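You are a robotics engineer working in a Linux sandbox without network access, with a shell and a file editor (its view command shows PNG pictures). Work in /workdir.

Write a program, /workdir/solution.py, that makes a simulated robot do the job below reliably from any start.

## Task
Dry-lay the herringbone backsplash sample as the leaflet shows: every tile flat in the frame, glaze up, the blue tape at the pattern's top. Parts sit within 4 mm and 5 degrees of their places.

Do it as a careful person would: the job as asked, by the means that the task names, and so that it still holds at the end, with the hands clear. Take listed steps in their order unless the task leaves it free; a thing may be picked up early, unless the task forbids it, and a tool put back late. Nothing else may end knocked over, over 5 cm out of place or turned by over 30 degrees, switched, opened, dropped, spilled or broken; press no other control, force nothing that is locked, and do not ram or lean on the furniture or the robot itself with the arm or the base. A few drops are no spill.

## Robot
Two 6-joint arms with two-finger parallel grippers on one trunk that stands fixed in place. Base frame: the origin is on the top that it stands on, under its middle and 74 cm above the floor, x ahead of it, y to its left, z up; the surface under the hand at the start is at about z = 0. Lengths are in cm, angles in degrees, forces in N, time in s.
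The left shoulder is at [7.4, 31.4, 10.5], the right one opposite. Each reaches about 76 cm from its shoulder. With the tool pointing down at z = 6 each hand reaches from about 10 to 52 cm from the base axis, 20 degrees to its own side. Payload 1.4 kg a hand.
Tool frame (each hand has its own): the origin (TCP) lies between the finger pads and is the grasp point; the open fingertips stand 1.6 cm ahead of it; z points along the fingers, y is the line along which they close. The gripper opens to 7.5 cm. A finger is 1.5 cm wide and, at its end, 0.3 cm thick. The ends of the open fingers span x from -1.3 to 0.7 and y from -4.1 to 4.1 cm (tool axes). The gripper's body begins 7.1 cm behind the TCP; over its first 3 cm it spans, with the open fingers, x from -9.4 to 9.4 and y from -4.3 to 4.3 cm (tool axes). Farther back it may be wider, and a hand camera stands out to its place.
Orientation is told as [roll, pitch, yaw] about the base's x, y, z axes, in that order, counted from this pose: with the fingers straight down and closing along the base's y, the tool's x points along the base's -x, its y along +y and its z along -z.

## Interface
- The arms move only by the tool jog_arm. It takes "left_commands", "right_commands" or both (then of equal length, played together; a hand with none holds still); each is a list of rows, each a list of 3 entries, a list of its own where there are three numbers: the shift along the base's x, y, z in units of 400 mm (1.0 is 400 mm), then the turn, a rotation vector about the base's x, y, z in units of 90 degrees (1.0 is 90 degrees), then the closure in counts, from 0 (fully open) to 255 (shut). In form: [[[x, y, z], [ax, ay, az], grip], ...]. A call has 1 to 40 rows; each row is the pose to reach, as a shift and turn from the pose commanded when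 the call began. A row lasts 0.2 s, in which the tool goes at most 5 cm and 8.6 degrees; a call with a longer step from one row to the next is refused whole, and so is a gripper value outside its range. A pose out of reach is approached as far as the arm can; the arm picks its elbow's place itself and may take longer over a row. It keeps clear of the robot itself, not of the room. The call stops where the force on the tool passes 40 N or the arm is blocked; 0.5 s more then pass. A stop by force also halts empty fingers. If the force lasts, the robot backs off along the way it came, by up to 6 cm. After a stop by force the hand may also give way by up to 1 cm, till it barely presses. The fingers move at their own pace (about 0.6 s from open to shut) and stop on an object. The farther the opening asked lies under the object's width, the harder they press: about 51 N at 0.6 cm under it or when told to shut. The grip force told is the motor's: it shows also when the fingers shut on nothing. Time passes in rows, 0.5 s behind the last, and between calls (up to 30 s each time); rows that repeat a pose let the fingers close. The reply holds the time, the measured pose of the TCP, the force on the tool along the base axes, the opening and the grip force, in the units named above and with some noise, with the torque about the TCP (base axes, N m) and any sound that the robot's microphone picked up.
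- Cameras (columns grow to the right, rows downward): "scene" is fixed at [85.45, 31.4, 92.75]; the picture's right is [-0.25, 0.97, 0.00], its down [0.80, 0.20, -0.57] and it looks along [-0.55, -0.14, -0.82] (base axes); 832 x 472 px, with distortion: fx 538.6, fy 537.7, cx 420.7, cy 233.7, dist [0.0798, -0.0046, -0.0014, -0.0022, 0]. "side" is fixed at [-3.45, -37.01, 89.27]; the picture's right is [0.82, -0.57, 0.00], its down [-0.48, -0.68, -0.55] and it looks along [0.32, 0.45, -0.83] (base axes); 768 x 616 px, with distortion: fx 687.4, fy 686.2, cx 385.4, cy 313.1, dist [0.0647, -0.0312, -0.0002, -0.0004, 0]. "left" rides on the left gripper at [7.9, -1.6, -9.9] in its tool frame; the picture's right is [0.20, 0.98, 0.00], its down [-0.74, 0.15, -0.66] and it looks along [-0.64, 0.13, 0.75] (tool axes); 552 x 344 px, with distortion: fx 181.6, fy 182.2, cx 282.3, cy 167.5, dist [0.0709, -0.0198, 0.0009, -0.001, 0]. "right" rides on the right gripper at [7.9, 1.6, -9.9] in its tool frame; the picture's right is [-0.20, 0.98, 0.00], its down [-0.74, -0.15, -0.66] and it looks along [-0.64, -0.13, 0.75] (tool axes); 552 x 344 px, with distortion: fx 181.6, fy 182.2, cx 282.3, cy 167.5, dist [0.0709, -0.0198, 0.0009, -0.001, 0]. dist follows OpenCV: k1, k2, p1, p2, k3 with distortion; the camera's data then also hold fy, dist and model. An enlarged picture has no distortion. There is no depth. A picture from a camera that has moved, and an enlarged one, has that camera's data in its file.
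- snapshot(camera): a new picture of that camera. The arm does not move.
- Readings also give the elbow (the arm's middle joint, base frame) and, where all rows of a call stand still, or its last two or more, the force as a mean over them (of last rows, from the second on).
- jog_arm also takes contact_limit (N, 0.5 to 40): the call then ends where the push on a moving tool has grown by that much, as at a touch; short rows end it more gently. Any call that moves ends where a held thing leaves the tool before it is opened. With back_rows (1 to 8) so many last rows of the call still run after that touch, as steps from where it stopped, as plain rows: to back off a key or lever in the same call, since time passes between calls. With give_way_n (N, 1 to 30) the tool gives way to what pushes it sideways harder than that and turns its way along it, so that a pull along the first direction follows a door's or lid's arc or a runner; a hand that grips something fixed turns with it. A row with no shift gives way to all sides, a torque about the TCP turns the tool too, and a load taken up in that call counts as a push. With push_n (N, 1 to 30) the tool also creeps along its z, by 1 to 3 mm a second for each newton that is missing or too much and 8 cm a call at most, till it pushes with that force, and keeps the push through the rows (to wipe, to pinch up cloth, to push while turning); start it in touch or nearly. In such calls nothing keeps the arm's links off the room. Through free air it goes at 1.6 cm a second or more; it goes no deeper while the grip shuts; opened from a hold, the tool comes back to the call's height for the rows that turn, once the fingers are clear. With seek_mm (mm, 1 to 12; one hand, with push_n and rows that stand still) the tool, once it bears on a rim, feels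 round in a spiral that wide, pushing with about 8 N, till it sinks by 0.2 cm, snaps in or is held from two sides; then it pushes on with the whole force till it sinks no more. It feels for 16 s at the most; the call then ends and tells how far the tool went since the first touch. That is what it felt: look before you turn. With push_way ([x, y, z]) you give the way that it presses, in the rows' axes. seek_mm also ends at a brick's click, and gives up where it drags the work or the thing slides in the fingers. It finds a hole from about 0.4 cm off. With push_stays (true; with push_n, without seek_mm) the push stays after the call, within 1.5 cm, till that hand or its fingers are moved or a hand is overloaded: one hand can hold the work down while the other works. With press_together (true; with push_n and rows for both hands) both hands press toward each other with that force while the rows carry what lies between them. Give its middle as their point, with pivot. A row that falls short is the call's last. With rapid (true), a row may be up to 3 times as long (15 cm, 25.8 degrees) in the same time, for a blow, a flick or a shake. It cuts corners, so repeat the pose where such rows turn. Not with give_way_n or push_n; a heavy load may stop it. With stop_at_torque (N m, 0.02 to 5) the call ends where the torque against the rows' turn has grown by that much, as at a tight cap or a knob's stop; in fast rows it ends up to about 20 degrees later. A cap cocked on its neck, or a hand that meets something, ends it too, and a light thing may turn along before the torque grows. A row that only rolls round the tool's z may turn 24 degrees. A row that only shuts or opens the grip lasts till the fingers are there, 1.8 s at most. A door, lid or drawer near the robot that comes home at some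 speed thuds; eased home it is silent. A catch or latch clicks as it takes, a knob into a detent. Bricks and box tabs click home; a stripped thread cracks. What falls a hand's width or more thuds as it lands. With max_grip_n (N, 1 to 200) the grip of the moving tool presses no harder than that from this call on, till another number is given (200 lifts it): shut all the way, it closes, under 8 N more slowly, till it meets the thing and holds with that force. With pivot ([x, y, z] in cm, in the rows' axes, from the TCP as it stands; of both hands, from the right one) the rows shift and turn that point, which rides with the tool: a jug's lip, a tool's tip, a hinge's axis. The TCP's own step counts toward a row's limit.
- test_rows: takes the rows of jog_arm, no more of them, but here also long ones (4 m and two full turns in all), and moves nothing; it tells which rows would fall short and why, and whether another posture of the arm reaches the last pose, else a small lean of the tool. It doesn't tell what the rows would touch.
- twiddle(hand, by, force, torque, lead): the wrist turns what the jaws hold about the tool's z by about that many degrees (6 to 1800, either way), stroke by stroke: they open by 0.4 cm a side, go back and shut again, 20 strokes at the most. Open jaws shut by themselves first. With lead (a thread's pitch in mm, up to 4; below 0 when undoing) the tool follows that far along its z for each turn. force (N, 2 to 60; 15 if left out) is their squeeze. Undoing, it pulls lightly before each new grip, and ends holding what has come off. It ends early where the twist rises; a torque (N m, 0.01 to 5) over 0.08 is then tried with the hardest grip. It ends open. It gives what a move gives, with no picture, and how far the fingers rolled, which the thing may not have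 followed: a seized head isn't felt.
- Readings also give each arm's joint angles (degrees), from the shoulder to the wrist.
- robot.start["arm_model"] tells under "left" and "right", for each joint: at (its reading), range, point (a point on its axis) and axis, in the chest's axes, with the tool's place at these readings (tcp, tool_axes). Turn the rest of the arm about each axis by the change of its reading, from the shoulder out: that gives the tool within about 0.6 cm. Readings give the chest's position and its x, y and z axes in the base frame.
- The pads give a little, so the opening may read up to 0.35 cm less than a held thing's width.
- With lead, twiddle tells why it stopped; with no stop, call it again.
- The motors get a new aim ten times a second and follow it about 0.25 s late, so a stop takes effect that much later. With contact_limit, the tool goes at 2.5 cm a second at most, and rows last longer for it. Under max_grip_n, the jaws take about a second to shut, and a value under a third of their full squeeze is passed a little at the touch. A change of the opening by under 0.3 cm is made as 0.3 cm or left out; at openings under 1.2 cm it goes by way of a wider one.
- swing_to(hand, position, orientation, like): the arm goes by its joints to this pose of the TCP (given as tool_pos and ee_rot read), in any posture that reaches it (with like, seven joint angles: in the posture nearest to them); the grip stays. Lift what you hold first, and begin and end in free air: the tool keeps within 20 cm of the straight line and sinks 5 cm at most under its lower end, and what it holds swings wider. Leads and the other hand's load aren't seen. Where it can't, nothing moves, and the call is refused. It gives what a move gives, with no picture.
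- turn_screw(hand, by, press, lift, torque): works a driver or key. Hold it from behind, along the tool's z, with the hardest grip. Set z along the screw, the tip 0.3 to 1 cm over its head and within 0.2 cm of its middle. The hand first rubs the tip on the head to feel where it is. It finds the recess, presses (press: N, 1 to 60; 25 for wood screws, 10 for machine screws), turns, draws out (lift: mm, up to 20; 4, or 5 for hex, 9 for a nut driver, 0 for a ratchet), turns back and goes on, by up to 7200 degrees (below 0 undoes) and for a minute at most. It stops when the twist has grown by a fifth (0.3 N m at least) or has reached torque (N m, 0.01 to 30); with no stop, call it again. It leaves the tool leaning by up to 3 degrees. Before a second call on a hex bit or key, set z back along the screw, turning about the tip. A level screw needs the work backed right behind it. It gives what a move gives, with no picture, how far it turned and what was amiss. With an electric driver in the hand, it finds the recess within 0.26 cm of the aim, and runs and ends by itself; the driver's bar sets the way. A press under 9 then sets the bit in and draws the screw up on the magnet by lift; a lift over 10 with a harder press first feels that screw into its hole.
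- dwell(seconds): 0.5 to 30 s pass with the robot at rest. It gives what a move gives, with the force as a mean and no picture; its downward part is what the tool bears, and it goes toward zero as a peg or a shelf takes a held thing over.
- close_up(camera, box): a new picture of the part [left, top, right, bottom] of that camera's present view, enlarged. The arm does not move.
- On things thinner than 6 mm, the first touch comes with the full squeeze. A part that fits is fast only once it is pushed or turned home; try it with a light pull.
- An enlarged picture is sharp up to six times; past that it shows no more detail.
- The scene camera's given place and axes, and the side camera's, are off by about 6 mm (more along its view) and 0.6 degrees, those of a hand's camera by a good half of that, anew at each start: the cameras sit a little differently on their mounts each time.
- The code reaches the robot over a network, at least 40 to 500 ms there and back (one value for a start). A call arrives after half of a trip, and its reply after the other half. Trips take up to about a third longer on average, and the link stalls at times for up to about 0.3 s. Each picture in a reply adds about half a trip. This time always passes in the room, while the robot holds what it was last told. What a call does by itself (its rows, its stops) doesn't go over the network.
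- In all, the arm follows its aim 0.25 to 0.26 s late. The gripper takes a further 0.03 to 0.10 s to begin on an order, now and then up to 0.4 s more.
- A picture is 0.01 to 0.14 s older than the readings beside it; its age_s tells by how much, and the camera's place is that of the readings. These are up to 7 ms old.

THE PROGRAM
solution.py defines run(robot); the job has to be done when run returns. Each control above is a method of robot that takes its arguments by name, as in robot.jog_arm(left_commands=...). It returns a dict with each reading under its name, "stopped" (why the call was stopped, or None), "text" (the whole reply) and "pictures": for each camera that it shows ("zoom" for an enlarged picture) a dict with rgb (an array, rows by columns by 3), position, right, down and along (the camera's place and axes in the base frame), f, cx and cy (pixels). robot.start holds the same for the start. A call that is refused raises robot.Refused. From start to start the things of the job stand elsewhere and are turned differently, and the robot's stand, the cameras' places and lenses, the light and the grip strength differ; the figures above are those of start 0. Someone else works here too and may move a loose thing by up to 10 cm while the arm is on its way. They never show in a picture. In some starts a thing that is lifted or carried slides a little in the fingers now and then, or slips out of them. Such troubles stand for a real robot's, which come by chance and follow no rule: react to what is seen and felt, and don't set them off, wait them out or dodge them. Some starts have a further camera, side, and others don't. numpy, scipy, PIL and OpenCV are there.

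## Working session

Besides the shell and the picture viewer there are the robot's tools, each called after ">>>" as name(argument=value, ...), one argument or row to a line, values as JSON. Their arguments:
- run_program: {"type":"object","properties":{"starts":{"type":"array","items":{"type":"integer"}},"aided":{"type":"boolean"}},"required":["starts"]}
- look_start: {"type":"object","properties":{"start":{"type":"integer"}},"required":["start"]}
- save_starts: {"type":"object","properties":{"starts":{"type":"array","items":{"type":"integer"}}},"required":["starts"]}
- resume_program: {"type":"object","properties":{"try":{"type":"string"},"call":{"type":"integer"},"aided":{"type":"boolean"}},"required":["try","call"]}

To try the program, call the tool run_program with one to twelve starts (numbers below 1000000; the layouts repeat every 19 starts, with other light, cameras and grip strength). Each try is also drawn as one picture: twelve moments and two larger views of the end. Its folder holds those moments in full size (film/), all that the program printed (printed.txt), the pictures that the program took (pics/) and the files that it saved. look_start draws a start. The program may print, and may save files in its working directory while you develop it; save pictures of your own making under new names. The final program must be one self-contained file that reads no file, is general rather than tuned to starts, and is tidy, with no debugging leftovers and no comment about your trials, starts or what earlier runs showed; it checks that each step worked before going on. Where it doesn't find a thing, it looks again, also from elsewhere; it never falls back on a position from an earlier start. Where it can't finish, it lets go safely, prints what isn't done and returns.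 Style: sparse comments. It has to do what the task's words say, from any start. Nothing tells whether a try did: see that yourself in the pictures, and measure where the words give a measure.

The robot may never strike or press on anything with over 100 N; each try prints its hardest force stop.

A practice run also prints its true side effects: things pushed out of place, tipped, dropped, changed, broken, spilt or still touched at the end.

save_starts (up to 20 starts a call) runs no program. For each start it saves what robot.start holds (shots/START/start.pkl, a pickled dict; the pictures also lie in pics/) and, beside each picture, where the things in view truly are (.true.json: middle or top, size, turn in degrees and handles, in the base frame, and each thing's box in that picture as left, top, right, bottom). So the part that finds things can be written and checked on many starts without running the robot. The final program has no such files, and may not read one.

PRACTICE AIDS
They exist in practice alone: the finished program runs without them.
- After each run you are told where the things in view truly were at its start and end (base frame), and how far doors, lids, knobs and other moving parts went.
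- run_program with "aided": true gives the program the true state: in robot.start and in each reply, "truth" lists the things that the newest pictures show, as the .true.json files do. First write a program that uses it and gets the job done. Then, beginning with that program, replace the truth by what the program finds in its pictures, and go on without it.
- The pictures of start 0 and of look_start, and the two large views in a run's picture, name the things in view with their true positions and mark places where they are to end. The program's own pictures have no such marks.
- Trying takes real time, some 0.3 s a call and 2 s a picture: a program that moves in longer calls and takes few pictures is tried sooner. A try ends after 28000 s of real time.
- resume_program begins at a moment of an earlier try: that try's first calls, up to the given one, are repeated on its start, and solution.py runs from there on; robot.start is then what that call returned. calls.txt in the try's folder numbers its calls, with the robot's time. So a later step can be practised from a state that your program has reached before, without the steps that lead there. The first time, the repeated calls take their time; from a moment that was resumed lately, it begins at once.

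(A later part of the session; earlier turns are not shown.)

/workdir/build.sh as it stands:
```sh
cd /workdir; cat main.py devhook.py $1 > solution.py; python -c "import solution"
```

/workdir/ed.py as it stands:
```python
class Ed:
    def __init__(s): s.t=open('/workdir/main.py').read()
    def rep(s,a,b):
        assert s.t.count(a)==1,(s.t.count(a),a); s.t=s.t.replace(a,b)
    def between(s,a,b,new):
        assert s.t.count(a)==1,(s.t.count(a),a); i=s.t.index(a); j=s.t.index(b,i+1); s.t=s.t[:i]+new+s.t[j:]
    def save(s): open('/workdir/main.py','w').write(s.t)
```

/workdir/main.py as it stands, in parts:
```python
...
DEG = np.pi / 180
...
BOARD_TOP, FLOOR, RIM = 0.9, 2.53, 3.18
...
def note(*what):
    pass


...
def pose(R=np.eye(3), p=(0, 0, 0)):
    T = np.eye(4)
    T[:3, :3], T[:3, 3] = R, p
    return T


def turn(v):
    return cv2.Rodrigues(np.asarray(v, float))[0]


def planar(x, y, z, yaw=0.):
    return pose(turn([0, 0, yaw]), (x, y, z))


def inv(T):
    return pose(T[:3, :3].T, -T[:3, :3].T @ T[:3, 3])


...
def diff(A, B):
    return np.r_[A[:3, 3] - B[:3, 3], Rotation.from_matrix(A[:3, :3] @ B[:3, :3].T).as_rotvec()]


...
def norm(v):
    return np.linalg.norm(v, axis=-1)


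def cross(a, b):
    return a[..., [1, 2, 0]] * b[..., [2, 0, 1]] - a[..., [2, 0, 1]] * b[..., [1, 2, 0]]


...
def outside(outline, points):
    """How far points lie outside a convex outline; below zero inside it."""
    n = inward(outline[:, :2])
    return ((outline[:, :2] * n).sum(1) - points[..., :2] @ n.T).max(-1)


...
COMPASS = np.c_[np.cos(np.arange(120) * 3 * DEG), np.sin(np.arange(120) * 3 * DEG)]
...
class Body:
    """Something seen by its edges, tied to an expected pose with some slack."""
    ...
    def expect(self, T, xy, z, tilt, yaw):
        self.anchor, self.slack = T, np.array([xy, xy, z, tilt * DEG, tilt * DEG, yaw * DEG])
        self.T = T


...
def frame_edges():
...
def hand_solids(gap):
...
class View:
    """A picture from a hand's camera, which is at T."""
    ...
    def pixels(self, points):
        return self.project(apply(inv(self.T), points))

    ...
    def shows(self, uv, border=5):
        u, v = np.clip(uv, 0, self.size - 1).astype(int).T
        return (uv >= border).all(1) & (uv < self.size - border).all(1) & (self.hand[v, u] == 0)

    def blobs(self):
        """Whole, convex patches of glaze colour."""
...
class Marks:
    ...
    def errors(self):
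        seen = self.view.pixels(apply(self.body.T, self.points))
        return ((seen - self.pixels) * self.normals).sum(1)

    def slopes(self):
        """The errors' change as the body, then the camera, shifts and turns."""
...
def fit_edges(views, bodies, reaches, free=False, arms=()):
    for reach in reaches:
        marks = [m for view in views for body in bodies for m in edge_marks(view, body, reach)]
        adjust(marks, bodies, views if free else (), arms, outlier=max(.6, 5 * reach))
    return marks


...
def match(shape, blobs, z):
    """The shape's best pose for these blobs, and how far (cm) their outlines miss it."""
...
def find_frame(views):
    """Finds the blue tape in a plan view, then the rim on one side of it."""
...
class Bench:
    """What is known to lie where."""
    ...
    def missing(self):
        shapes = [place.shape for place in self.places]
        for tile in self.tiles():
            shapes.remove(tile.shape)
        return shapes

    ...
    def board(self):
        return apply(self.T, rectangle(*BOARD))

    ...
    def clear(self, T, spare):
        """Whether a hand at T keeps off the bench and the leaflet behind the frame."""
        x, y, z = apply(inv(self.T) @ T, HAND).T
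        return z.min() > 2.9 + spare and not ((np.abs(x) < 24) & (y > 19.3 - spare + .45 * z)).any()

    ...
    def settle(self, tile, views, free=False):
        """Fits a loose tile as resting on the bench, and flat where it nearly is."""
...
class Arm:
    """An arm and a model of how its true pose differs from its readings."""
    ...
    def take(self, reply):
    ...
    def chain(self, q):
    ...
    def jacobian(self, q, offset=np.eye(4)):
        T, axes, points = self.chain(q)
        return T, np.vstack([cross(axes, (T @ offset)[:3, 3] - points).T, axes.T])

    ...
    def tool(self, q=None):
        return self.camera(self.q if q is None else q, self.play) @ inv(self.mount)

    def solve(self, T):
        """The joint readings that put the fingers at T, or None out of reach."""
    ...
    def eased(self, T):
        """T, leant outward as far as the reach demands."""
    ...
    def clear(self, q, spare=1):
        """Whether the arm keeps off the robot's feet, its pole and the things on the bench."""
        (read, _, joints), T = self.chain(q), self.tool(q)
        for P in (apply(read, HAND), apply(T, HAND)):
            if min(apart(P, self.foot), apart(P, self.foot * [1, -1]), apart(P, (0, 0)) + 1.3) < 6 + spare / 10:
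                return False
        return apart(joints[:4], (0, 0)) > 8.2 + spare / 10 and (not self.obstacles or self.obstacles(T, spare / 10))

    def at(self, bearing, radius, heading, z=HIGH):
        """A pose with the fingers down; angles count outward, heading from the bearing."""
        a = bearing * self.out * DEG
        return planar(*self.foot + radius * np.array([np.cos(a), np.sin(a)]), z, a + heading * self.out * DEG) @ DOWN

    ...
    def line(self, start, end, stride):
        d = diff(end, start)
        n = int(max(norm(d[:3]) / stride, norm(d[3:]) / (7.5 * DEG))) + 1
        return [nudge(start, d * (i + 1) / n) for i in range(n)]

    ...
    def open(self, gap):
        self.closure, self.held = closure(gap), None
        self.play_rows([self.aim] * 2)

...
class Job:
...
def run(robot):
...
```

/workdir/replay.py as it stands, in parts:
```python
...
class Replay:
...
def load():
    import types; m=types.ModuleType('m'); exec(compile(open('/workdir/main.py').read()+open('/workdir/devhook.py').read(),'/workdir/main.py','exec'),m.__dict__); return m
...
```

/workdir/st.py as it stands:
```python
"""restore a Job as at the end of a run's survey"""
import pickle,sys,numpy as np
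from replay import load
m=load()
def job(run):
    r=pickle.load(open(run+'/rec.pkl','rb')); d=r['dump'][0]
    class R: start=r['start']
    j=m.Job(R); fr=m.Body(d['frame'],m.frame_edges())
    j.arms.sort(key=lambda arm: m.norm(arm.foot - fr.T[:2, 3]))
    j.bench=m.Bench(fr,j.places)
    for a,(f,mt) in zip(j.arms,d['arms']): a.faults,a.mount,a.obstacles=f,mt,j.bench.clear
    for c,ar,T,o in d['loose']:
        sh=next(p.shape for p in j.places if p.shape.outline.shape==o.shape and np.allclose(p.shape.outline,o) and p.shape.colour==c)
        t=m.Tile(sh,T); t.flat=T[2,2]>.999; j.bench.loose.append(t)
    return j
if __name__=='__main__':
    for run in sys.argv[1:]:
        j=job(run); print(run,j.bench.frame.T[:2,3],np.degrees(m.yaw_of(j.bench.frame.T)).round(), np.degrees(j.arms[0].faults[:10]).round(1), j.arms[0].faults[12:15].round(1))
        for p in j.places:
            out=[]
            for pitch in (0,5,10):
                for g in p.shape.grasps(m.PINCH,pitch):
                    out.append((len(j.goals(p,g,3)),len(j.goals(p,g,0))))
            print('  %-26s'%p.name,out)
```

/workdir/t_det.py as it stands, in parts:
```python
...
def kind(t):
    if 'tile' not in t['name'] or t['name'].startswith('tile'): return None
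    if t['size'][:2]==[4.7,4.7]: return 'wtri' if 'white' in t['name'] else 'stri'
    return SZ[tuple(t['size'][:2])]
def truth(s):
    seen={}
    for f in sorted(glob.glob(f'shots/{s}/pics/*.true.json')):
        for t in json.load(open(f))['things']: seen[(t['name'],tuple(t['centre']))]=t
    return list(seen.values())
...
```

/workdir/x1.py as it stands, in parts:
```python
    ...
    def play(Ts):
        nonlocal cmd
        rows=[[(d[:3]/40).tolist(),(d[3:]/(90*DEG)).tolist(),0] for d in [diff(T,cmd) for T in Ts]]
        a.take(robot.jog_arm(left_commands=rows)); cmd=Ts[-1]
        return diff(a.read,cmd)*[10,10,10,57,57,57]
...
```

```bash
cd /workdir && cp main.py old/main_019.py && python - <<'EOF'
from ed import Ed
e=Ed()
# gauge
e.rep('''                   1, .5, .5, np.array([1, 1, .5]) * DEG, .35, .35, .35, np.full(3, .4 * DEG)]
''','''                   .2, .2, .3, np.array([1, 1, .5]) * DEG, .35, .35, .35, np.full(3, .4 * DEG)]
    REST = np.radians([0, 25, 73, 82, 90, 0])
''')
e.rep('''        self.faults, self.play = np.zeros(len(self.SPREAD)), np.zeros(6)
''','''        self.faults, self.play = np.zeros(len(self.SPREAD)), np.zeros(6)
        self.drift = slopes(lambda x: self.bent(self.REST, self.play, x), self.faults)[:3]
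        self.limits[2, 0] = 11 * DEG
''')
e.between('''    def camera(self, q, play, faults=None):''','''    def sureness''','''    def bent(self, q, play, x):
        T, axes, points = self.chain(q)
        hand = (T[:3, 3] + points[4]) / 2
        loads = cross(np.array([points[2], hand, hand, hand]) - points[[1, 1, 2, 3]], np.array([0, 0, -1 / 30]))
        sag = (loads * axes[[1, 1, 2, 3]]).sum(1) * x[6:10]
        q = q + x[:6] + [(x[10] - .1 * DEG) * play[0], sag[0] + sag[1], sag[2], sag[3], x[11] * play[4], 0]
        return pose(turn(x[15:18])) @ self.chain(q)[0]

    def camera(self, q, play, faults=None):
        """The camera's true pose; in the rest posture the fingers are about where they are read."""
        x = self.faults if faults is None else faults
        seat = self.told_mount @ pose(turn(x[21:]), x[18:21])
        return pose(p=x[12:15] - self.drift @ x) @ self.bent(q, play, x) @ seat

    def leverage(self, q, play):
        return slopes(lambda x: self.camera(q, play, x), self.faults)

''')
e.rep('''def raised(T, by):''','''def slopes(function, x):
    T = function(x)
    return np.array([diff(function(x + step), T) / 1e-4 for step in np.eye(len(x)) * 1e-4]).T


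def raised(T, by):''')
e.between('''    def can(self, T, margin=3, spare=3):''','''    def takes''','''    def leeway(self, q):
        """Degrees from each joint to its end. A hand that hangs inward of its reading costs reach."""
        read, J = self.jacobian(q)
        hang = max(0, diff(self.tool(q), read)[3:] @ J[3:, 3])
        true = q + [0, 0, -4 * hang, hang * np.interp(q[2] / DEG, (25, 45, 100), (3, 1.7, .7)), 0, self.faults[5]]
        low, high = self.limits.T
        return np.min([q - low, high - q, true - low + 2 * DEG, high - true + 2 * DEG], 0) / DEG

    def can(self, T, margin=3, spare=3):
        """Whether T is in reach, with a margin to the joints' ends (degrees) and room to spare (mm)."""
        q = self.solve(T)
        return q is not None and self.leeway(q).min() > margin and self.clear(q, spare)

''')
e.rep('''            if q is not None and q[2] > 14 * DEG and q[3] < self.limits[3, 1] - 2 * DEG:''','''            if q is not None and self.leeway(q)[2:4].min() > 2:''')
e.rep('''        for lean in range(0, 30, 2):''','''        for lean in range(0, 36, 2):''')
# frame
e.between('''            for way in (long, -long):''','''    return best[1]''','''            for way, middle in itertools.product((long, -long), (12, 13.35, 14.7)):
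                T = planar(*box.mean(0), RIM, np.arctan2(way[1], way[0])) @ planar(0, -middle, 0)
                frame = Body(T, frame_edges())
                frame.expect(T, 2, .01, .01, 5)
                marks = fit_edges(views, [frame], (1, .6, .4, .3))
                count = sum((np.abs(m.errors()) < 2).sum() for m in marks)
                if count > .4 * sum(m.looked for m in marks):
                    best = max(best, (count, frame), key=lambda found: found[0])
    note("frame", best[0], best[1] and best[1].T[:2, 3])
''')
e.between('''        marks = fit_edges(views, [frame], (.6, .4, .25))
        for _ in range(2):''','''            spots, bench = gather''','''        for _ in range(3):
            frame = find_frame(views) or frame
''')
e.save()
EOF
time python ev_survey.py runs/019_start9 runs/019_start7 runs/019_start0 runs/017_start4 runs/019_start13 2>&1 | cut -c1-200
```

```text
Not laid: teal top right corner, teal top left corner, white top triangle, teal upper right, teal upper left, white top, teal lower right, teal middle left, white upper whole, white bottom, teal lower
runs/019_start9
   6 fingers left [-0.5  -0.34 -0.2   0.   -0.   -0.  ] 0.95
   31 fingers right [ 0.3   0.17 -0.75  0.   -0.    0.  ] 0.83
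   50 spots 10 [4, 8, 3, 4, 8, 7, 2, 2, 2, 3]
   50 frame 2039 [ 34.38 -25.44]
   63 spots 13 [4, 4, 3, 8, 3, 3, 4, 5, 8, 4, 7, 3, 2]
   63 frame 2406 [ 34.34 -25.48]
   63 survey 13 [0.99, 1.0, 1.0, 1.0, 1.0, 1.0, 1.0, 1.0, 1.0, 1.0, 1.0, 1.0, 1.0, 1.0] afloat 0.8
   63 frame 2824 [ 34.48 -25.48]
   63 survey 13 [0.99, 1.0, 1.0, 1.0, 1.0, 1.0, 1.0, 1.0, 1.0, 1.0, 1.0, 1.0, 1.0, 1.0] afloat 0.09
   63 frame 2824 [ 34.52 -25.47]
   63 survey 13 [0.99, 1.0, 1.0, 1.0, 1.0, 1.0, 1.0, 1.0, 1.0, 1.0, 1.0, 1.0, 1.0, 1.0] afloat 0.14
   cpu 13
   | 13 | gauge | [0.03 0.06] | TL [54.2, 11.1, 0.8] e[0.13 0.09 0.34] tilt 15/17
Not laid: teal top right corner, teal top left corner, white top triangle, teal upper right, teal upper left, white top, teal lower right, teal middle left, white upper whole, white bottom, teal lower
runs/019_start7
   6 fingers left [-0.1   0.19 -0.23  0.   -0.   -0.  ] 0.9
   31 fingers right [-0.23  0.    0.37 -0.   -0.    0.  ] 0.88
   50 spots 12 [5, 2, 3, 7, 3, 2, 3, 2, 7, 2, 2, 2]
   50 frame 2494 [34.17 14.47]
   63 spots 16 [5, 2, 3, 6, 7, 3, 3, 3, 4, 2, 3, 3, 7, 2, 2, 2]
   63 frame 2867 [34.29 14.47]
   63 survey 14 [1.0, 1.0, 1.0, 1.0, 1.0, 1.0, 1.0, 1.0, 1.0, 1.0, 1.0, 1.0, 1.0, 1.0, 1.0] afloat 0.88
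   63 frame 3131 [34.49 14.49]
   63 survey 14 [1.0, 1.0, 1.0, 1.0, 0.99, 1.0, 1.0, 1.0, 1.0, 1.0, 1.0, 1.0, 1.0, 1.0, 1.0] afloat 0.17
   63 frame 3125 [34.52 14.49]
   63 survey 14 [1.0, 1.0, 1.0, 1.0, 1.0, 1.0, 1.0, 0.99, 1.0, 1.0, 1.0, 1.0, 1.0, 1.0, 1.0] afloat 0.15
   cpu 12
   | 14 | gauge | [-0.03  0.01] | L1 [16.7, 37.3, 1.3] e[-0.02 -0.   -0.01] tilt 13/15
Not laid: teal top right corner, teal top left corner, white top triangle, teal upper right, teal upper left, white top, teal lower right, teal middle left, white upper whole, white bottom, teal lower
runs/019_start0
   6 fingers left [-0.   -0.12 -0.1   0.   -0.   -0.  ] 0.91
   31 fingers right [-0.2   0.13  0.04  0.   -0.   -0.  ] 0.97
   50 spots 12 [2, 4, 10, 3, 4, 2, 10, 2, 3, 2, 2, 2]
   50 frame 2100 [29.32 19.64]
   64 spots 19 [2, 4, 10, 2, 3, 5, 2, 5, 4, 2, 10, 2, 2, 3, 2, 2, 2, 2, 2]
   64 frame 2375 [29.31 19.64]
   64 survey 14 [0.99, 1.0, 0.99, 1.0, 1.0, 1.0, 1.0, 1.0, 1.0, 1.0, 1.0, 1.0, 1.0, 1.0, 1.0] afloat 0.7
   64 frame 2764 [29.48 19.59]
   64 survey 14 [0.99, 1.0, 1.0, 1.0, 1.0, 1.0, 1.0, 1.0, 1.0, 1.0, 1.0, 1.0, 1.0, 1.0, 1.0] afloat 0.08
   64 frame 2765 [29.51 19.58]
   64 survey 14 [0.99, 1.0, 1.0, 1.0, 1.0, 1.0, 1.0, 1.0, 1.0, 1.0, 1.0, 1.0, 1.0, 1.0, 1.0] afloat 0.06
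   cpu 13
   | 14 | gauge | [ 0.02 -0.13] | TL [48.9, 53.1, 0.9] e[0.11 0.12 0.31] tilt 17/18
Not laid: teal top right corner, teal top left corner, white top triangle, teal upper right, teal upper left, white top, teal lower right, teal middle left, white upper whole, white bottom, teal lower
runs/017_start4
   6 fingers left [ 0.34  0.22 -0.32  0.   -0.    0.  ] 0.98
   31 fingers right [-0.07  0.01 -0.06  0.   -0.   -0.  ] 0.85
   50 spots 9 [7, 3, 12, 7, 7, 8, 7, 2, 2]
   50 frame 1711 [ 33.49 -25.37]
   63 spots 13 [7, 4, 3, 12, 7, 7, 8, 7, 3, 4, 2, 3, 2]
   63 frame 1985 [ 33.45 -25.38]
   63 survey 14 [0.99, 1.0, 1.0, 1.0, 1.0, 1.0, 1.0, 1.0, 1.0, 1.0, 1.0, 1.0, 1.0, 1.0, 1.0] afloat 0.73
   63 frame 2226 [ 33.59 -25.42]
   63 survey 14 [0.99, 1.0, 1.0, 1.0, 1.0, 1.0, 1.0, 1.0, 1.0, 1.0, 1.0, 1.0, 1.0, 1.0, 1.0] afloat 0.16
   63 frame 2223 [ 33.63 -25.44]
   63 survey 14 [0.99, 1.0, 1.0, 1.0, 1.0, 1.0, 1.0, 1.0, 1.0, 1.0, 1.0, 1.0, 1.0, 1.0, 1.0] afloat 0.15
   cpu 13
   | 14 | gauge | [-0.17  0.11] | pent [36.3, -66.8, 1.4] e[ 0.14  0.02 -0.  ] tilt 0/0 | TL [19.0, -66.5, 1.4] e[ 0.18 -0.08  0.  ] tilt 0/0 | wtri [24.6, 19.1, 1.4] e[-0.26 -0.02 -0.01] tilt 0/0 | R
Not laid: teal top right corner, teal top left corner, white top triangle, teal upper right, teal upper left, white top, teal lower right, teal middle left, white upper whole, white bottom, teal lower
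runs/019_start13
   6 fingers left [ 0.01 -0.2   0.23  0.   -0.    0.  ] 0.97
   31 fingers right [-0.22  0.03  0.64 -0.   -0.    0.  ] 0.85
   50 spots 7 [6, 3, 8, 4, 8, 7, 2]
   50 frame 1683 [ 34.24 -25.64]
   63 spots 13 [4, 6, 3, 5, 8, 2, 2, 4, 8, 2, 7, 2, 3]
   63 frame 2097 [ 34.23 -25.55]
   63 survey 14 [0.97, 1.0, 1.0, 1.0, 1.0, 1.0, 0.99, 1.0, 1.0, 1.0, 1.0, 1.0, 1.0, 1.0, 0.81] afloat 0.75
   63 frame 2561 [ 34.44 -25.54]
   63 survey 14 [0.98, 1.0, 1.0, 1.0, 1.0, 1.0, 1.0, 1.0, 1.0, 1.0, 1.0, 1.0, 1.0, 0.84, 0.79] afloat 0.2
   63 frame 2547 [ 34.49 -25.54]
   63 survey 14 [0.98, 1.0, 1.0, 1.0, 1.0, 1.0, 1.0, 1.0, 1.0, 1.0, 1.0, 1.0, 1.0, 0.84, 0.79] afloat 0.13
   cpu 12
   | 14 | gauge | [0.03 0.09] | TL WRONG11.1 [52.5, 7.7, 1.4] e[ 0.05  0.23 -0.07] tilt 30/35 | stri WRONG12.7 [41.7, 15.4, 1.4] e[ 0.13  0.03 -0.04] tilt 0/0
real	0m55.521s
user	1m1.481s
sys	0m1.639s
```

```bash
cd /workdir && cat > t_id.py <<'EOF'
import sys,numpy as np
from replay import *
from t_det import truth,kind
m=load(); m.Job.finish=lambda s:None; m.Job.work=lambda s:None
orig=m.Bench.identify; last=[]
def ident(s,spots): last[:]=[s,spots]; orig(s,spots)
m.Bench.identify=ident
try: m.run(Replay(sys.argv[1]))
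except End: pass
b,spots=last; s=int(sys.argv[1].split('start')[1])
for t in truth(s%19):
    if kind(t) and min(m.norm(x.T[:2,3]-t['centre'][:2]) for x in b.loose)>2.5: print('missing',kind(t),t['centre'],t['tilt'])
loose=b.loose; b.loose=[]
for sp in spots:
    A=np.median([x.area for x in sp.blobs[:5]])
    if A<16 and sp.colour=='teal' or min(m.norm(x.T[:2,3]-sp.T[:2,3]) for x in loose)>2.5:
        print(sp.colour,sp.T[:3,3],[(round(x.area),round(x.range)) for x in sp.blobs])
        for sh in set(b.missing()):
            if sh.colour==sp.colour and sh.area<16:
                miss,t=m.match(sh,sp.blobs[:5],sp.T[2,3])
                if t: print('    ',round(sh.area,1),round(miss,2),t.T[:3,3],t.T[:2,2],round(b.settle(t,[x.view for x in sp.blobs[:5]]),2),t.T[:3,3],t.T[:2,2],round(t.afloat,2))
EOF
python t_id.py runs/019_start13 | tail -n +2;  python t_id.py runs/019_start9 | tail -n +2
```

```text
teal [ 17.3  -59.4    1.91] [(16, 22), (16, 25), (16, 26), (16, 28), (16, 37)]
     11.1 0.13 [ 17.6  -59.15   1.89] [0.04 0.05] 0.71 [ 17.54 -59.05   1.92] [0. 0.] 0.13
     12.7 0.08 [ 17.5  -59.33   1.73] [-0.   -0.01] 1.0 [ 17.51 -59.29   1.91] [0. 0.] 0.01
teal [40.61 14.53  1.84] [(13, 26), (12, 26), (11, 30), (12, 31)]
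     11.1 0.15 [41.17 14.43  1.76] [ 0.04 -0.03] 0.93 [41.16 14.45  1.9 ] [0. 0.] 0.04
     12.7 0.24 [41.4  14.35  1.54] [ 0.09 -0.05] 0.7 [41.28 14.3   1.87] [ 0. -0.] -0.15
white [ 55.54 -40.32   2.24] [(9, 35), (7, 37), (13, 38)]
     11.1 0.74 [ 57.24 -40.57   1.96] [ 0.2  -0.05] 0.53 [ 55.54 -40.78   2.64] [ 0.11 -0.2 ] 0.96
white [ 34.35 -39.26   1.9 ] [(20, 35)]
     11.1 2.06 [ 33.43 -39.     1.96] [-0.1   0.12] 0.54 [ 33.28 -38.92   1.95] [-0.04 -0.01] -2.46
teal [ 59.17 -43.57   1.9 ] [(6, 37)]
     11.1 0.9 [ 61.5  -43.15   0.91] [0.13 0.41] 0.66 [ 61.05 -43.     1.45] [-0.07  0.31] -0.83
     12.7 1.1 [ 61.46 -43.08   0.9 ] [0.15 0.4 ] 0.6 [ 61.07 -42.92   1.45] [-0.02  0.3 ] -0.84
teal [51.68  6.23  1.9 ] [(7, 40)]
     11.1 0.19 [53.43  7.8   1.23] [ 0.45 -0.13] 1.0 [53.3   7.87  1.45] [ 0.5 -0.1] -0.07
     12.7 0.26 [53.37  6.28  1.09] [ 0.5  -0.08] 0.67 [52.6   6.74  1.9 ] [ 0.54 -0.1 ] -0.69
white [ 56.95 -20.74   1.9 ] [(8, 42)]
     11.1 0.46 [ 59.41 -21.56   0.97] [ 0.05 -0.49] 0.79 [ 58.79 -21.34   1.25] [ 0.04 -0.46] -0.93
missing R1 [48.1, -56.9, 1.4] 0
teal [39.5  16.2   1.76] [(12, 24), (12, 28), (12, 29), (14, 36)]
     11.1 0.15 [39.72 16.41  1.64] [0.04 0.02] 1.0 [39.67 16.38  1.9 ] [ 0. -0.] 0.01
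     12.7 0.33 [39.93 16.48  1.46] [0.14 0.03] 0.97 [39.68 16.36  1.88] [ 0. -0.] 0.03
teal [ 18.57 -62.94   1.88] [(15, 25), (15, 27), (15, 29), (16, 40), (17, 42)]
     11.1 0.13 [ 18.72 -62.93   1.84] [0.   0.09] 0.94 [ 18.56 -63.07   2.  ] [-0.03  0.13] -0.35
     12.7 0.09 [ 18.58 -63.16   1.7 ] [-0.04  0.01] 1.0 [ 18.62 -63.13   1.9 ] [0. 0.] 0.01
teal [53.29 11.73  1.57] [(10, 34), (9, 38), (8, 39)]
     11.1 0.12 [54.1  11.61  1.25] [ 0.21 -0.01] 1.0 [53.86 11.67  1.53] [ 0.21 -0.06] 0.16
     12.7 0.12 [53.94 11.64  1.31] [ 0.26 -0.02] 1.0 [54.07 11.71  1.42] [ 0.25 -0.07] 0.14
white [ 55.94 -39.91   2.13] [(8, 34), (7, 37)]
     11.1 0.65 [ 57.91 -40.2    1.73] [0.22 0.01] 0.43 [ 57.   -40.54   2.13] [ 0.21 -0.05] 0.58
teal [ 59.23 -43.18   1.9 ] [(5, 36)]
     11.1 0.87 [ 61.75 -42.99   0.93] [0.14 0.41] 0.7 [ 61.48 -42.88   1.55] [-0.08  0.28] -0.73
     12.7 1.04 [ 61.7  -42.91   0.91] [0.16 0.42] 0.64 [ 61.39 -42.82   1.5 ] [0.   0.33] -0.84
white [ 59.34 -40.13   1.9 ] [(20, 37)]
white [ 59.52 -29.24   1.9 ] [(6, 38)]
     11.1 0.54 [ 62.26 -29.63   1.04] [0.21 0.06] 1.0 [ 61.45 -29.21   1.45] [0.16 0.04] -0.7
white [ 57.19 -20.35   1.9 ] [(5, 39)]
     11.1 0.87 [ 59.51 -21.16   1.  ] [ 0.25 -0.27] 0.3 [ 59.51 -21.17   2.2 ] [ 0.22 -0.28] -1.19
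white [ 61.97 -30.19   1.9 ] [(15, 41)]
     11.1 0.45 [ 63.65 -30.91   1.38] [-0.09 -0.24] 0.0 [ 63.65 -30.91   1.48] [-0.09 -0.24] -0.1
white [ 59.51 -21.84   1.9 ] [(14, 42)]
     11.1 0.59 [ 61.72 -22.47   1.33] [-0.08 -0.34] 0.0 [ 61.72 -22.47   1.65] [-0.08 -0.34] -0.32
```

```bash
cd /workdir && cat > t_cover.py <<'EOF'
import st,numpy as np,sys,pickle,cv2
from t_det import truth,kind
m=st.m
def views(j,arm,stops):
    r=pickle.load(open('runs/019_start0/rec.pkl','rb'))
    out=[]
    for i,stop in enumerate(stops):
        T=arm.eased(arm.at(*stop,m.HIGH-3*(i%2))); q=arm.solve(T)
        if not arm.clear(q): print('not clear',arm.side,stop)
        v=m.View.__new__(m.View); v.rgb=np.zeros((344,552,3)); v.size=np.array([552,344]); v.f=181.6*.93; v.centre=np.array([282,167.]); v.T=arm.camera(q,arm.play)
        v.hand=v.cover(m.inv(arm.mount),m.hand_solids(1),.02); out.append(v)
    return out
def cover(V,pts,rng):
    ring=np.c_[4*m.COMPASS[::10],np.zeros(12)]; n=np.zeros(len(pts),int)
    for v in V:
        P=(pts[:,None]+np.r_[ring,ring*.5]).reshape(-1,3)
        n+=(v.shows(v.pixels(P),1).reshape(len(pts),-1).all(1))&(m.norm(pts-v.T[:3,3])<rng)
    return n
def show(j,V,rng):
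    xs=np.arange(58,9,-4); ys=np.arange(72,-75,-3)
    pts=np.array([(x,y,1.9) for x in xs for y in ys]); n=cover(V,pts,rng).reshape(len(xs),-1)
    inb=(m.outside(j.bench.board(),pts)<3).reshape(n.shape)
    for x,row,b in zip(xs,n,inb): print('%3d'%x,' '.join((str(min(k,9)) if k else '#') if bb else '.' for k,bb in zip(row,b)))
if __name__=='__main__':
  for run in('runs/019_start7','runs/019_start0','runs/019_start13'):
    j=st.job(run)
    if run.endswith('13'): j.bench.T=m.planar(34.5,-25.5,0,-np.pi/2)
    if run.endswith('7'): j.bench.T=m.planar(34.5,14.5,0,-np.pi/2)
    for a in j.arms: a.faults*=0
    V=[v for a in j.arms for v in views(j,a,j.INBOARD)]+views(j,j.arms[0],j.OUTBOARD)
    print(run); show(j,V,36)
EOF
python t_cover.py; python - <<'EOF'
import pickle
r=pickle.load(open('/workdir/runs/019_start0/rec.pkl','rb'))
for n,k,x in r['calls'][:12]:
    if n=='close_up': print(k,{a:b for a,b in x['pictures']['zoom'].items() if a in('f','cx','cy')})
EOF
```

```text
runs/019_start7
 58 . . . . . . . . . . . . . . . . . . . . . . . . . . . . . . . . . . . . . . . . . . . . . . . . .
 54 . . . . # 1 1 1 2 2 2 2 2 1 1 1 1 2 1 1 1 1 2 4 2 4 2 1 1 1 1 1 # # # . . . . . . . . . . . . . .
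 50 . . . . # # 1 1 3 3 2 2 2 2 1 2 2 3 3 1 1 3 4 5 4 5 4 3 1 2 2 2 1 1 # . . . . . . . . . . . . . .
 46 . . . . # 1 2 2 3 3 3 2 2 4 3 4 2 4 4 3 4 4 6 5 4 5 7 5 4 3 3 3 1 2 1 . . . . . . . . . . . . . .
 42 . . . . 1 1 2 2 2 3 3 2 5 5 3 4 3 2 3 3 5 7 7 9 8 9 7 6 5 3 3 2 1 2 1 . . . . . . . . . . . . . .
 38 . . . . 1 1 1 2 2 3 3 5 4 5 4 5 2 4 4 4 4 7 9 9 7 9 9 7 4 3 4 2 1 3 2 . . . . . . . . . . . . . .
 34 . . . . 2 2 3 3 3 2 4 3 4 5 5 5 4 4 4 3 3 9 9 8 9 9 9 9 3 3 4 4 3 4 3 . . . . . . . . . . . . . .
 30 . . . . 4 3 4 5 4 5 6 5 4 5 4 4 4 4 4 4 6 9 8 9 9 9 8 9 6 4 4 4 2 3 3 . . . . . . . . . . . . . .
 26 . . . . 3 4 3 2 3 4 3 4 3 3 3 2 3 4 3 3 5 6 5 6 6 6 5 5 5 3 3 4 3 2 3 . . . . . . . . . . . . . .
 22 . . . . 4 5 4 3 4 5 3 2 2 1 1 1 2 3 3 3 3 4 2 4 4 3 2 4 3 3 3 3 2 1 1 . . . . . . . . . . . . . .
 18 . . . . 3 4 4 4 5 4 3 2 2 2 2 1 # 1 1 3 3 3 4 4 4 4 3 2 3 3 2 1 # 1 1 . . . . . . . . . . . . . .
 14 . . . . 3 2 2 3 5 2 2 2 2 2 1 1 1 1 1 1 3 . . . . . . . . . . . . . . . . . . . . . . . . . . . .
 10 . . . . . . . . . . . . . . . . . . . . . . . . . . . . . . . . . . . . . . . . . . . . . . . . .
runs/019_start0
 58 . . . . . . . . . . . . . . . . . . . . . . . . . . . . . . . . . . . . . . . . . . . . . . . . .
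 54 . . . . . . . . . . . . . . . . . . . . . . . . . . . . . . . . . . . . . . . . . . . . . . . . .
 50 . . . . . . . . . . . . . . . . . . . . . . . . . . . . . . . . . . . . . . . . . . . . . . . . .
 46 . . 1 1 # 1 2 2 3 3 3 2 2 4 3 4 2 4 4 3 4 4 7 6 4 5 6 5 4 3 3 3 1 2 . . . . . . . . . . . . . . .
 42 . . 1 1 2 1 2 2 2 3 3 2 5 5 3 4 3 2 3 3 5 6 7 9 8 9 7 5 5 3 3 2 1 2 . . . . . . . . . . . . . . .
 38 . . 1 1 1 2 1 2 2 3 3 5 4 5 5 5 2 4 4 4 5 7 9 9 7 8 9 7 4 4 4 2 1 3 . . . . . . . . . . . . . . .
 34 . . 2 1 2 2 3 3 3 1 4 3 4 5 5 5 4 4 4 3 4 9 9 9 9 9 9 9 3 3 4 4 3 4 . . . . . . . . . . . . . . .
 30 . . 3 3 4 3 4 5 4 5 6 4 4 5 4 4 3 4 4 4 6 8 8 9 9 9 8 8 6 4 4 4 2 3 . . . . . . . . . . . . . . .
 26 . . 3 3 3 4 3 2 3 4 3 4 3 3 3 2 3 4 3 5 5 6 5 5 6 5 5 5 5 3 3 4 3 2 . . . . . . . . . . . . . . .
 22 . . 3 3 4 5 4 3 4 5 3 2 2 1 2 1 2 3 3 3 3 4 2 4 4 4 2 4 3 3 3 3 2 1 . . . . . . . . . . . . . . .
 18 . . 3 3 3 4 4 4 5 5 3 2 2 2 2 1 # 2 2 3 3 3 3 4 4 4 3 3 3 3 2 2 # 1 . . . . . . . . . . . . . . .
 14 . . 3 3 3 2 2 3 5 2 2 2 2 2 1 1 1 1 1 2 3 2 3 3 4 4 3 2 3 1 1 1 1 # . . . . . . . . . . . . . . .
 10 . . 2 2 1 1 1 1 2 3 2 2 1 1 1 2 1 1 1 2 2 3 3 2 2 2 3 3 2 2 1 1 1 1 . . . . . . . . . . . . . . .
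runs/019_start13
 58 . . . . . . . . . . . . . . . . . . . . . . . . . . . . . . . . . . . . . . . . . . . . . . . . .
 54 . . . . . . . . . . . . . . . . . 1 1 1 1 1 2 4 2 4 2 1 1 1 1 2 1 1 1 2 2 3 2 2 2 1 1 1 1 # # # #
 50 . . . . . . . . . . . . . . . . . 2 2 1 1 3 5 5 4 5 4 3 1 2 2 3 2 2 2 3 2 3 2 3 3 2 1 1 # # 1 # #
 46 . . . . . . . . . . . . . . . . . 3 3 3 4 6 7 5 4 5 6 5 4 3 3 4 3 4 4 4 5 2 2 3 3 2 2 1 # 1 1 1 #
 42 . . . . . . . . . . . . . . . . . 2 3 3 5 7 7 9 8 9 7 6 5 3 3 2 4 4 4 5 5 4 4 3 2 2 2 1 2 1 1 1 1
 38 . . . . . . . . . . . . . . . . . 3 4 4 6 7 9 9 8 9 9 7 5 4 4 4 3 5 5 5 4 4 3 3 2 2 2 2 1 1 1 1 1
 34 . . . . . . . . . . . . . . . . . 4 4 3 4 9 9 9 9 9 9 9 3 3 4 4 3 5 5 4 4 3 4 2 3 3 4 2 2 1 1 1 2
 30 . . . . . . . . . . . . . . . . . 4 4 4 8 9 8 9 9 9 8 9 6 4 4 4 2 3 4 4 4 4 7 5 4 5 4 4 4 3 3 3 2
 26 . . . . . . . . . . . . . . . . . 4 3 5 5 7 5 5 6 6 5 6 5 3 3 4 3 2 3 3 3 4 3 4 3 2 3 4 3 3 3 3 3
 22 . . . . . . . . . . . . . . . . . 3 3 3 3 4 3 4 4 4 2 4 3 3 3 3 2 1 1 1 2 2 3 4 4 3 4 5 4 3 3 3 3
 18 . . . . . . . . . . . . . . . . . 1 1 2 3 3 4 4 4 4 3 3 3 3 2 2 # 1 2 2 2 2 3 4 5 4 4 4 3 3 3 3 3
 14 . . . . . . . . . . . . . . . . . 1 1 2 3 2 3 3 3 4 2 2 3 1 1 1 1 1 1 . . . . . . . . . . . . . .
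 10 . . . . . . . . . . . . . . . . . . . . . . . . . . . . . . . . . . . . . . . . . . . . . . . . .
{'camera': 'left', 'box': [176, 58, 397, 196]} {'f': 464.4, 'cx': 265.3, 'cy': 273.7}
{'camera': 'left', 'box': [176, 58, 397, 196]} {'f': 464.4, 'cx': 265.3, 'cy': 273.7}
{'camera': 'left', 'box': [0, 0, 552, 344]} {'f': 187.8, 'cx': 282.2, 'cy': 169.1}
{'camera': 'left', 'box': [0, 0, 552, 344]} {'f': 187.8, 'cx': 282.2, 'cy': 169.1}
```

```bash
cd /workdir && cat > t_cover2.py <<'EOF'
from t_cover import *
for run in('runs/019_start0','runs/019_start13'):
    j=st.job(run)
    if run.endswith('13'): j.bench.T=m.planar(34.5,-25.5,0,-np.pi/2)
    for a in j.arms: a.faults*=0
    IN=[(5, 24, 15), (-5, 31, -30), (0, 19, -100), (-15, 20, 40), (-30, 30, 35), (-45, 40, -5), (-45, 34, -50),
               (-45, 26, -95), (-60, 24, -50), (-25, 22, -10)]
    OUT=[(15, 28, 20), (18, 40, 25), (35, 32, -45), (32, 42, -20), (48, 38, 5), (50, 25, 10), (60, 24, 95), (72, 24, 40)]
    V=[v for a in j.arms for v in views(j,a,IN)]+views(j,j.arms[0],OUT)
    print(run); show(j,V,36)
EOF
python t_cover2.py
```

```text
runs/019_start0
 58 . . . . . . . . . . . . . . . . . . . . . . . . . . . . . . . . . . . . . . . . . . . . . . . . .
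 54 . . . . . . . . . . . . . . . . . . . . . . . . . . . . . . . . . . . . . . . . . . . . . . . . .
 50 . . . . . . . . . . . . . . . . . . . . . . . . . . . . . . . . . . . . . . . . . . . . . . . . .
 46 . . 2 2 1 2 2 2 4 3 3 3 6 6 4 3 3 4 5 3 4 4 7 4 4 4 7 5 4 3 4 3 2 2 . . . . . . . . . . . . . . .
 42 . . 2 2 4 2 2 2 3 3 5 4 5 6 4 5 3 3 4 4 5 9 8 8 8 8 8 8 5 4 4 3 2 3 . . . . . . . . . . . . . . .
 38 . . 3 3 3 5 4 4 2 2 5 4 4 6 6 6 3 4 4 3 6 8 9 8 9 8 9 8 6 3 4 4 2 4 . . . . . . . . . . . . . . .
 34 . . 4 3 4 4 5 3 3 2 2 3 4 6 6 6 6 6 4 3 6 9 9 8 9 8 9 9 6 3 4 5 5 5 . . . . . . . . . . . . . . .
 30 . . 2 3 5 4 5 5 6 4 4 4 4 6 5 4 5 4 4 4 7 9 9 9 9 9 9 8 7 4 4 4 3 3 . . . . . . . . . . . . . . .
 26 . . 3 4 4 5 3 3 3 4 3 4 3 4 4 2 3 3 3 3 6 5 5 4 4 5 6 5 6 2 3 3 3 2 . . . . . . . . . . . . . . .
 22 . . 3 3 4 4 4 4 4 5 3 2 3 3 3 1 3 3 3 3 3 4 4 4 4 4 4 4 3 3 3 3 3 1 . . . . . . . . . . . . . . .
 18 . . 3 3 3 3 4 5 5 5 3 2 2 3 3 2 1 1 1 2 3 4 3 4 4 4 4 4 3 1 1 1 1 2 . . . . . . . . . . . . . . .
 14 . . 3 3 2 2 2 3 5 2 2 2 2 3 2 2 2 2 2 2 2 3 3 3 2 2 2 3 2 2 2 2 2 1 . . . . . . . . . . . . . . .
 10 . . 3 2 1 1 1 1 2 2 1 1 1 2 2 3 2 2 2 3 2 2 3 3 2 3 3 1 2 3 2 2 2 1 . . . . . . . . . . . . . . .
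runs/019_start13
 58 . . . . . . . . . . . . . . . . . . . . . . . . . . . . . . . . . . . . . . . . . . . . . . . . .
 54 . . . . . . . . . . . . . . . . . # 1 1 1 2 2 2 2 2 2 2 1 1 1 2 1 1 2 4 4 4 3 2 2 1 1 1 1 1 1 # #
 50 . . . . . . . . . . . . . . . . . 2 3 2 2 2 4 4 4 4 4 2 2 3 3 3 3 3 2 6 4 4 2 3 4 2 1 1 1 2 1 # 1
 46 . . . . . . . . . . . . . . . . . 3 4 3 4 6 7 4 4 4 7 6 4 3 4 4 3 4 5 5 6 4 2 3 4 2 2 2 2 2 2 1 1
 42 . . . . . . . . . . . . . . . . . 3 4 4 5 8 9 7 8 8 8 8 5 4 4 3 4 5 6 6 5 4 5 4 3 2 2 3 5 4 3 2 2
 38 . . . . . . . . . . . . . . . . . 4 4 4 6 8 9 8 9 8 8 8 6 4 4 4 3 6 6 6 4 4 5 2 2 4 5 5 3 3 3 2 2
 34 . . . . . . . . . . . . . . . . . 5 4 3 6 9 9 9 9 9 9 9 6 3 4 6 6 6 6 5 4 3 2 3 3 4 6 4 4 3 3 2 3
 30 . . . . . . . . . . . . . . . . . 4 4 4 7 9 9 9 9 9 9 9 7 4 4 4 3 4 5 5 4 4 5 4 6 5 5 5 4 3 3 2 2
 26 . . . . . . . . . . . . . . . . . 3 3 4 6 6 6 6 5 6 6 5 6 2 3 3 3 2 4 4 3 4 4 4 3 4 3 5 4 4 3 3 3
 22 . . . . . . . . . . . . . . . . . 3 3 3 3 4 5 4 4 4 5 4 3 3 3 2 2 1 2 3 3 2 3 4 4 4 4 4 4 3 3 3 3
 18 . . . . . . . . . . . . . . . . . 1 1 2 3 4 3 4 4 4 4 4 3 1 1 1 1 2 3 3 2 2 3 4 5 5 4 4 3 3 3 3 3
 14 . . . . . . . . . . . . . . . . . 2 2 3 3 3 3 2 2 2 2 3 2 1 2 2 2 2 2 . . . . . . . . . . . . . .
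 10 . . . . . . . . . . . . . . . . . . . . . . . . . . . . . . . . . . . . . . . . . . . . . . . . .
```

```bash
cd /workdir && grep -n "options\|avoided\|\.force\|squeeze" main.py | cut -c1-150 && cat > x4.py <<'EOF'

def _run(robot):
    arm = Arm(robot, "left")
    def T_of(elbow, j4, z, b=-21):
        lo, hi = 0., 90.
        for _ in range(30):
            s = (lo + hi) / 2
            T = arm.chain(np.radians([b, s, elbow, j4, 88.6, -5]))[0]
            lo, hi = (s, hi) if T[2, 3] > z else (lo, s)
        return T, s
    def jog(T):
        rows = [[(d[:3] / 40).tolist(), (d[3:] / (90 * DEG)).tolist(), 100] for d in (diff(P, arm.aim) for P in arm.line(arm.aim, T, 2) + [T])]
        r = robot.jog_arm(left_commands=rows); arm.take(r); arm.aim = T
        note("moved", np.degrees(arm.q), diff(arm.read, T), r["time"], arm.gap)
        return r
    def sync(r):
        try:
            r = robot.swing_to(hand="left", position=r["left_tool_pos"], orientation=r["left_ee_rot"], like=r["left_joint angles"])
        except robot.Refused as e:
            return note("refused", e)
        arm.aim = arm.read; arm.take(r)
        note("synced", np.degrees(arm.q), diff(arm.read, arm.aim), r["time"], arm.gap, r["stopped"], r["text"][:60])
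    r = jog(T_of(55, 76, 9)[0]); sync(r); sync(r)
    r = jog(T_of(70, 70, 9)[0])
    r = jog(T_of(34, 76, 11)[0])
    r = jog(T_of(34, 84, 11)[0]); sync(r)
    r = jog(T_of(45, 72, 11)[0])
    r = jog(T_of(70, 70, 9)[0])
    r = jog(T_of(90, 60, 4.5)[0]); sync(r)
    r = jog(T_of(70, 70, 9)[0])
    r = jog(arm.at(-20, 15, 0, 9)); r = jog(arm.at(-20, 11, 0, 9)); sync(r)
    r = jog(T_of(70, 70, 9)[0])
EOF
sh build.sh x4.py
```

```text
822:        self.gap, self.squeeze = reply[self.side + "_finger_gap"], reply[self.side + "_grasp_force"]
823:        self.force = np.array(reply[self.side + "_wrist_force"])
928:    def play_rows(self, reads, **options):
935:            reply = self.robot.jog_arm(**{self.side + "_commands": rows}, **options)
937:            short = reply["stopped"] or options or any("out of reach" in key for key in reply)
949:    def move(self, T, stride=2., **options):
952:        self.play_rows(self.line(self.aim, goal, stride) + [goal], **options)
1075:        self.bench, self.busy, self.blocked, self.avoided = None, None, False, []
1184:        options = [(self.arms[0], grasp) for _, grasp in self.laying_grasps(place) if tile.flat]
1187:        options += [(arm, grasp) for (pitch, roll, shift), arm in itertools.product(ways, self.arms)
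1189:        return ((arm, grasp) for arm, grasp in options
1249:        note("grip", arm.side, arm.gap, shape.width, arm.squeeze, "short", short)
1265:        note("stroked", arm.force, diff(arm.read, reads[-1])[:3])
1318:        note("steer", diff(now, goal) * [1, 1, 1, 57, 57, 57], norm(error[:, :2]).max(), "slid", slid, "F", arm.force[2])
1357:        note("release", attempt, lift, arm.force)
1439:            shunned = sum(np.maximum(0, 10 - norm(points - point)) for point in self.avoided)
1454:            self.avoided.append(spot[:2, 3])
```

>>> run_program(
  starts=[7],
)

```text
start 7: the program ran to its end; ended at 31 s after 16 calls; force stops 0; side effects: none; picture: runs/022_start7/film.png
truly, at the start (base frame, cm): tile sample frame middle [34.5, 14.5, 2.1], turned -90.0 degrees; white triangle tile middle [19.0, 55.0, 1.4], turned -19.0 degrees; teal triangle tile middle [49.6, 46.4, 1.4], turned -165.0 degrees; teal cut tile middle [36.9, -27.3, 1.4], turned -114.0 degrees; white cut tile middle [38.5, 37.7, 1.4], turned -90.0 degrees; teal cut tile middle [38.5, -7.4, 1.4], turned -90.0 degrees; teal cut tile middle [46.5, -4.9, 1.4], turned -90.0 degrees; white whole tile middle [30.5, 37.7, 1.4], turned -90.0 degrees; teal cut tile middle [16.7, 37.3, 1.3], turned -80.0 degrees; teal cut tile middle [49.8, -16.2, 1.4], turned -144.0 degrees; white whole tile middle [30.5, -8.7, 1.4], turned -90.0 degrees; teal cut tile middle [22.5, -6.8, 1.4], turned -90.0 degrees; white cut tile middle [46.5, 35.2, 1.4], turned -90.0 degrees; teal triangle tile middle [20.9, -24.8, 1.4], turned -79.0 degrees; teal triangle tile middle [37.2, 58.2, 1.4], turned -153.0 degrees; tile parts board middle [34.5, 14.5, 0.5], turned -90.0 degrees
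truly, at the end (base frame, cm): tile sample frame middle [34.5, 14.5, 2.1], turned -90.0 degrees; white triangle tile middle [19.0, 55.0, 1.4], turned -19.0 degrees; teal triangle tile middle [49.6, 46.4, 1.4], turned -165.0 degrees; teal cut tile middle [36.9, -27.3, 1.4], turned -114.0 degrees; white cut tile middle [38.5, 37.7, 1.4], turned -90.0 degrees; teal cut tile middle [38.5, -7.4, 1.4], turned -90.0 degrees; teal cut tile middle [46.5, -4.9, 1.4], turned -90.0 degrees; white whole tile middle [30.5, 37.7, 1.4], turned -90.0 degrees; teal cut tile middle [16.7, 37.3, 1.3], turned -80.0 degrees; teal cut tile middle [49.8, -16.2, 1.4], turned -144.0 degrees; white whole tile middle [30.5, -8.7, 1.4], turned -90.0 degrees; teal cut tile middle [22.5, -6.8, 1.4], turned -90.0 degrees; white cut tile middle [46.5, 35.2, 1.4], turned -90.0 degrees; teal triangle tile middle [20.9, -24.8, 1.4], turned -79.0 degrees; teal triangle tile middle [37.2, 58.2, 1.4], turned -153.0 degrees; tile parts board middle [34.5, 14.5, 0.5], turned -90.0 degrees
```

```bash
cd /workdir && cat runs/022_start7/log.txt | cut -c1-220
```

```text
1 moved [-21.01  41.27  55.29  75.6   88.91  -4.96] [ 0.03  0.11  0.09  0.01 -0.    0.  ] 2.8 4.59
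2 synced [-21.02  41.4   55.19  75.67  88.92  -4.97] [ 0.    0.01 -0.05 -0.    0.   -0.  ] 3.9 4.59 None time: 3.9
left_tool_pos: [46.47, 45.62, 9.04]
left_ee_rot: [
3 synced [-21.03  41.35  55.24  75.68  88.92  -4.98] [-0.02  0.    0.02  0.    0.    0.  ] 4.9 4.59 None time: 4.9
left_tool_pos: [46.45, 45.62, 9.06]
left_ee_rot: [
4 moved [-20.84  32.04  70.73  69.7   88.94  -4.9 ] [-0.15 -0.07 -0.09  0.    0.   -0.  ] 6.4 4.59
5 moved [-20.88  49.95  36.81  74.79  88.65  -4.91] [-0.25 -0.2  -0.33 -0.    0.01 -0.  ] 8.7 4.59
6 moved [-20.88  50.32  34.89  79.84  88.78  -4.91] [ 1.43  0.49  0.02  0.03 -0.06  0.  ] 10.2 4.59
7 synced [-20.9   50.75  34.18  78.92  88.67  -4.9 ] [ 0.56  0.2   0.01  0.01 -0.02  0.  ] 11.3 4.59 None time: 11.3
left_tool_pos: [51.59, 47.4, 11.03]
left_ee_rot: 
8 moved [-20.99  44.73  45.15  71.98  88.58  -4.93] [-0.03 -0.03  0.1  -0.   -0.    0.  ] 12.5 4.59
9 moved [-21.07  32.43  69.89  70.17  88.62  -5.12] [-0.05  0.05  0.01 -0.    0.   -0.  ] 14.7 4.59
10 moved [-21.07  26.32  90.17  59.82  88.66  -5.16] [-0.05  0.06 -0.16  0.    0.   -0.  ] 16.5 4.59
11 synced [-21.04  26.29  90.27  59.85  88.67  -5.13] [-0.05 -0.04 -0.02 -0.    0.    0.  ] 17.6 4.59 None time: 17.6
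left_tool_pos: [39.06, 42.72, 4.32]
left_ee_rot: 
12 moved [-21.09  32.53  69.66  70.11  88.52  -4.94] [ 0.07  0.07  0.04 -0.   -0.    0.  ] 19.4 4.59
13 moved [ 20.04 -17.   126.84  69.97  89.9   -0.06] [ 0.02 -0.05  0.03 -0.   -0.   -0.  ] 23.6 4.59
14 KEYS [('left hand out of reach, approached as far as the arm can', "row 2 (row 2: the arm would meet the robot's body; short by 0.4 cm and 0.0 degrees)")]
14 moved [ 20.09 -25.42 132.21  73.21  89.9    0.09] [ 0.4  -0.21 -0.02 -0.    0.   -0.  ] 24.9 4.59
15 synced [ 20.08 -25.37 132.2   73.27  89.9    0.08] [-0.02  0.01  0.    0.    0.    0.  ] 25.9 4.59 None time: 25.9
left_tool_pos: [16.72, 26.04, 8.98]
left_ee_rot: 
16 moved [-21.09  32.1   70.32  69.69  88.45  -5.34] [-0.01  0.05  0.04  0.   -0.01 -0.  ] 30.4 4.59
cpu 0
```

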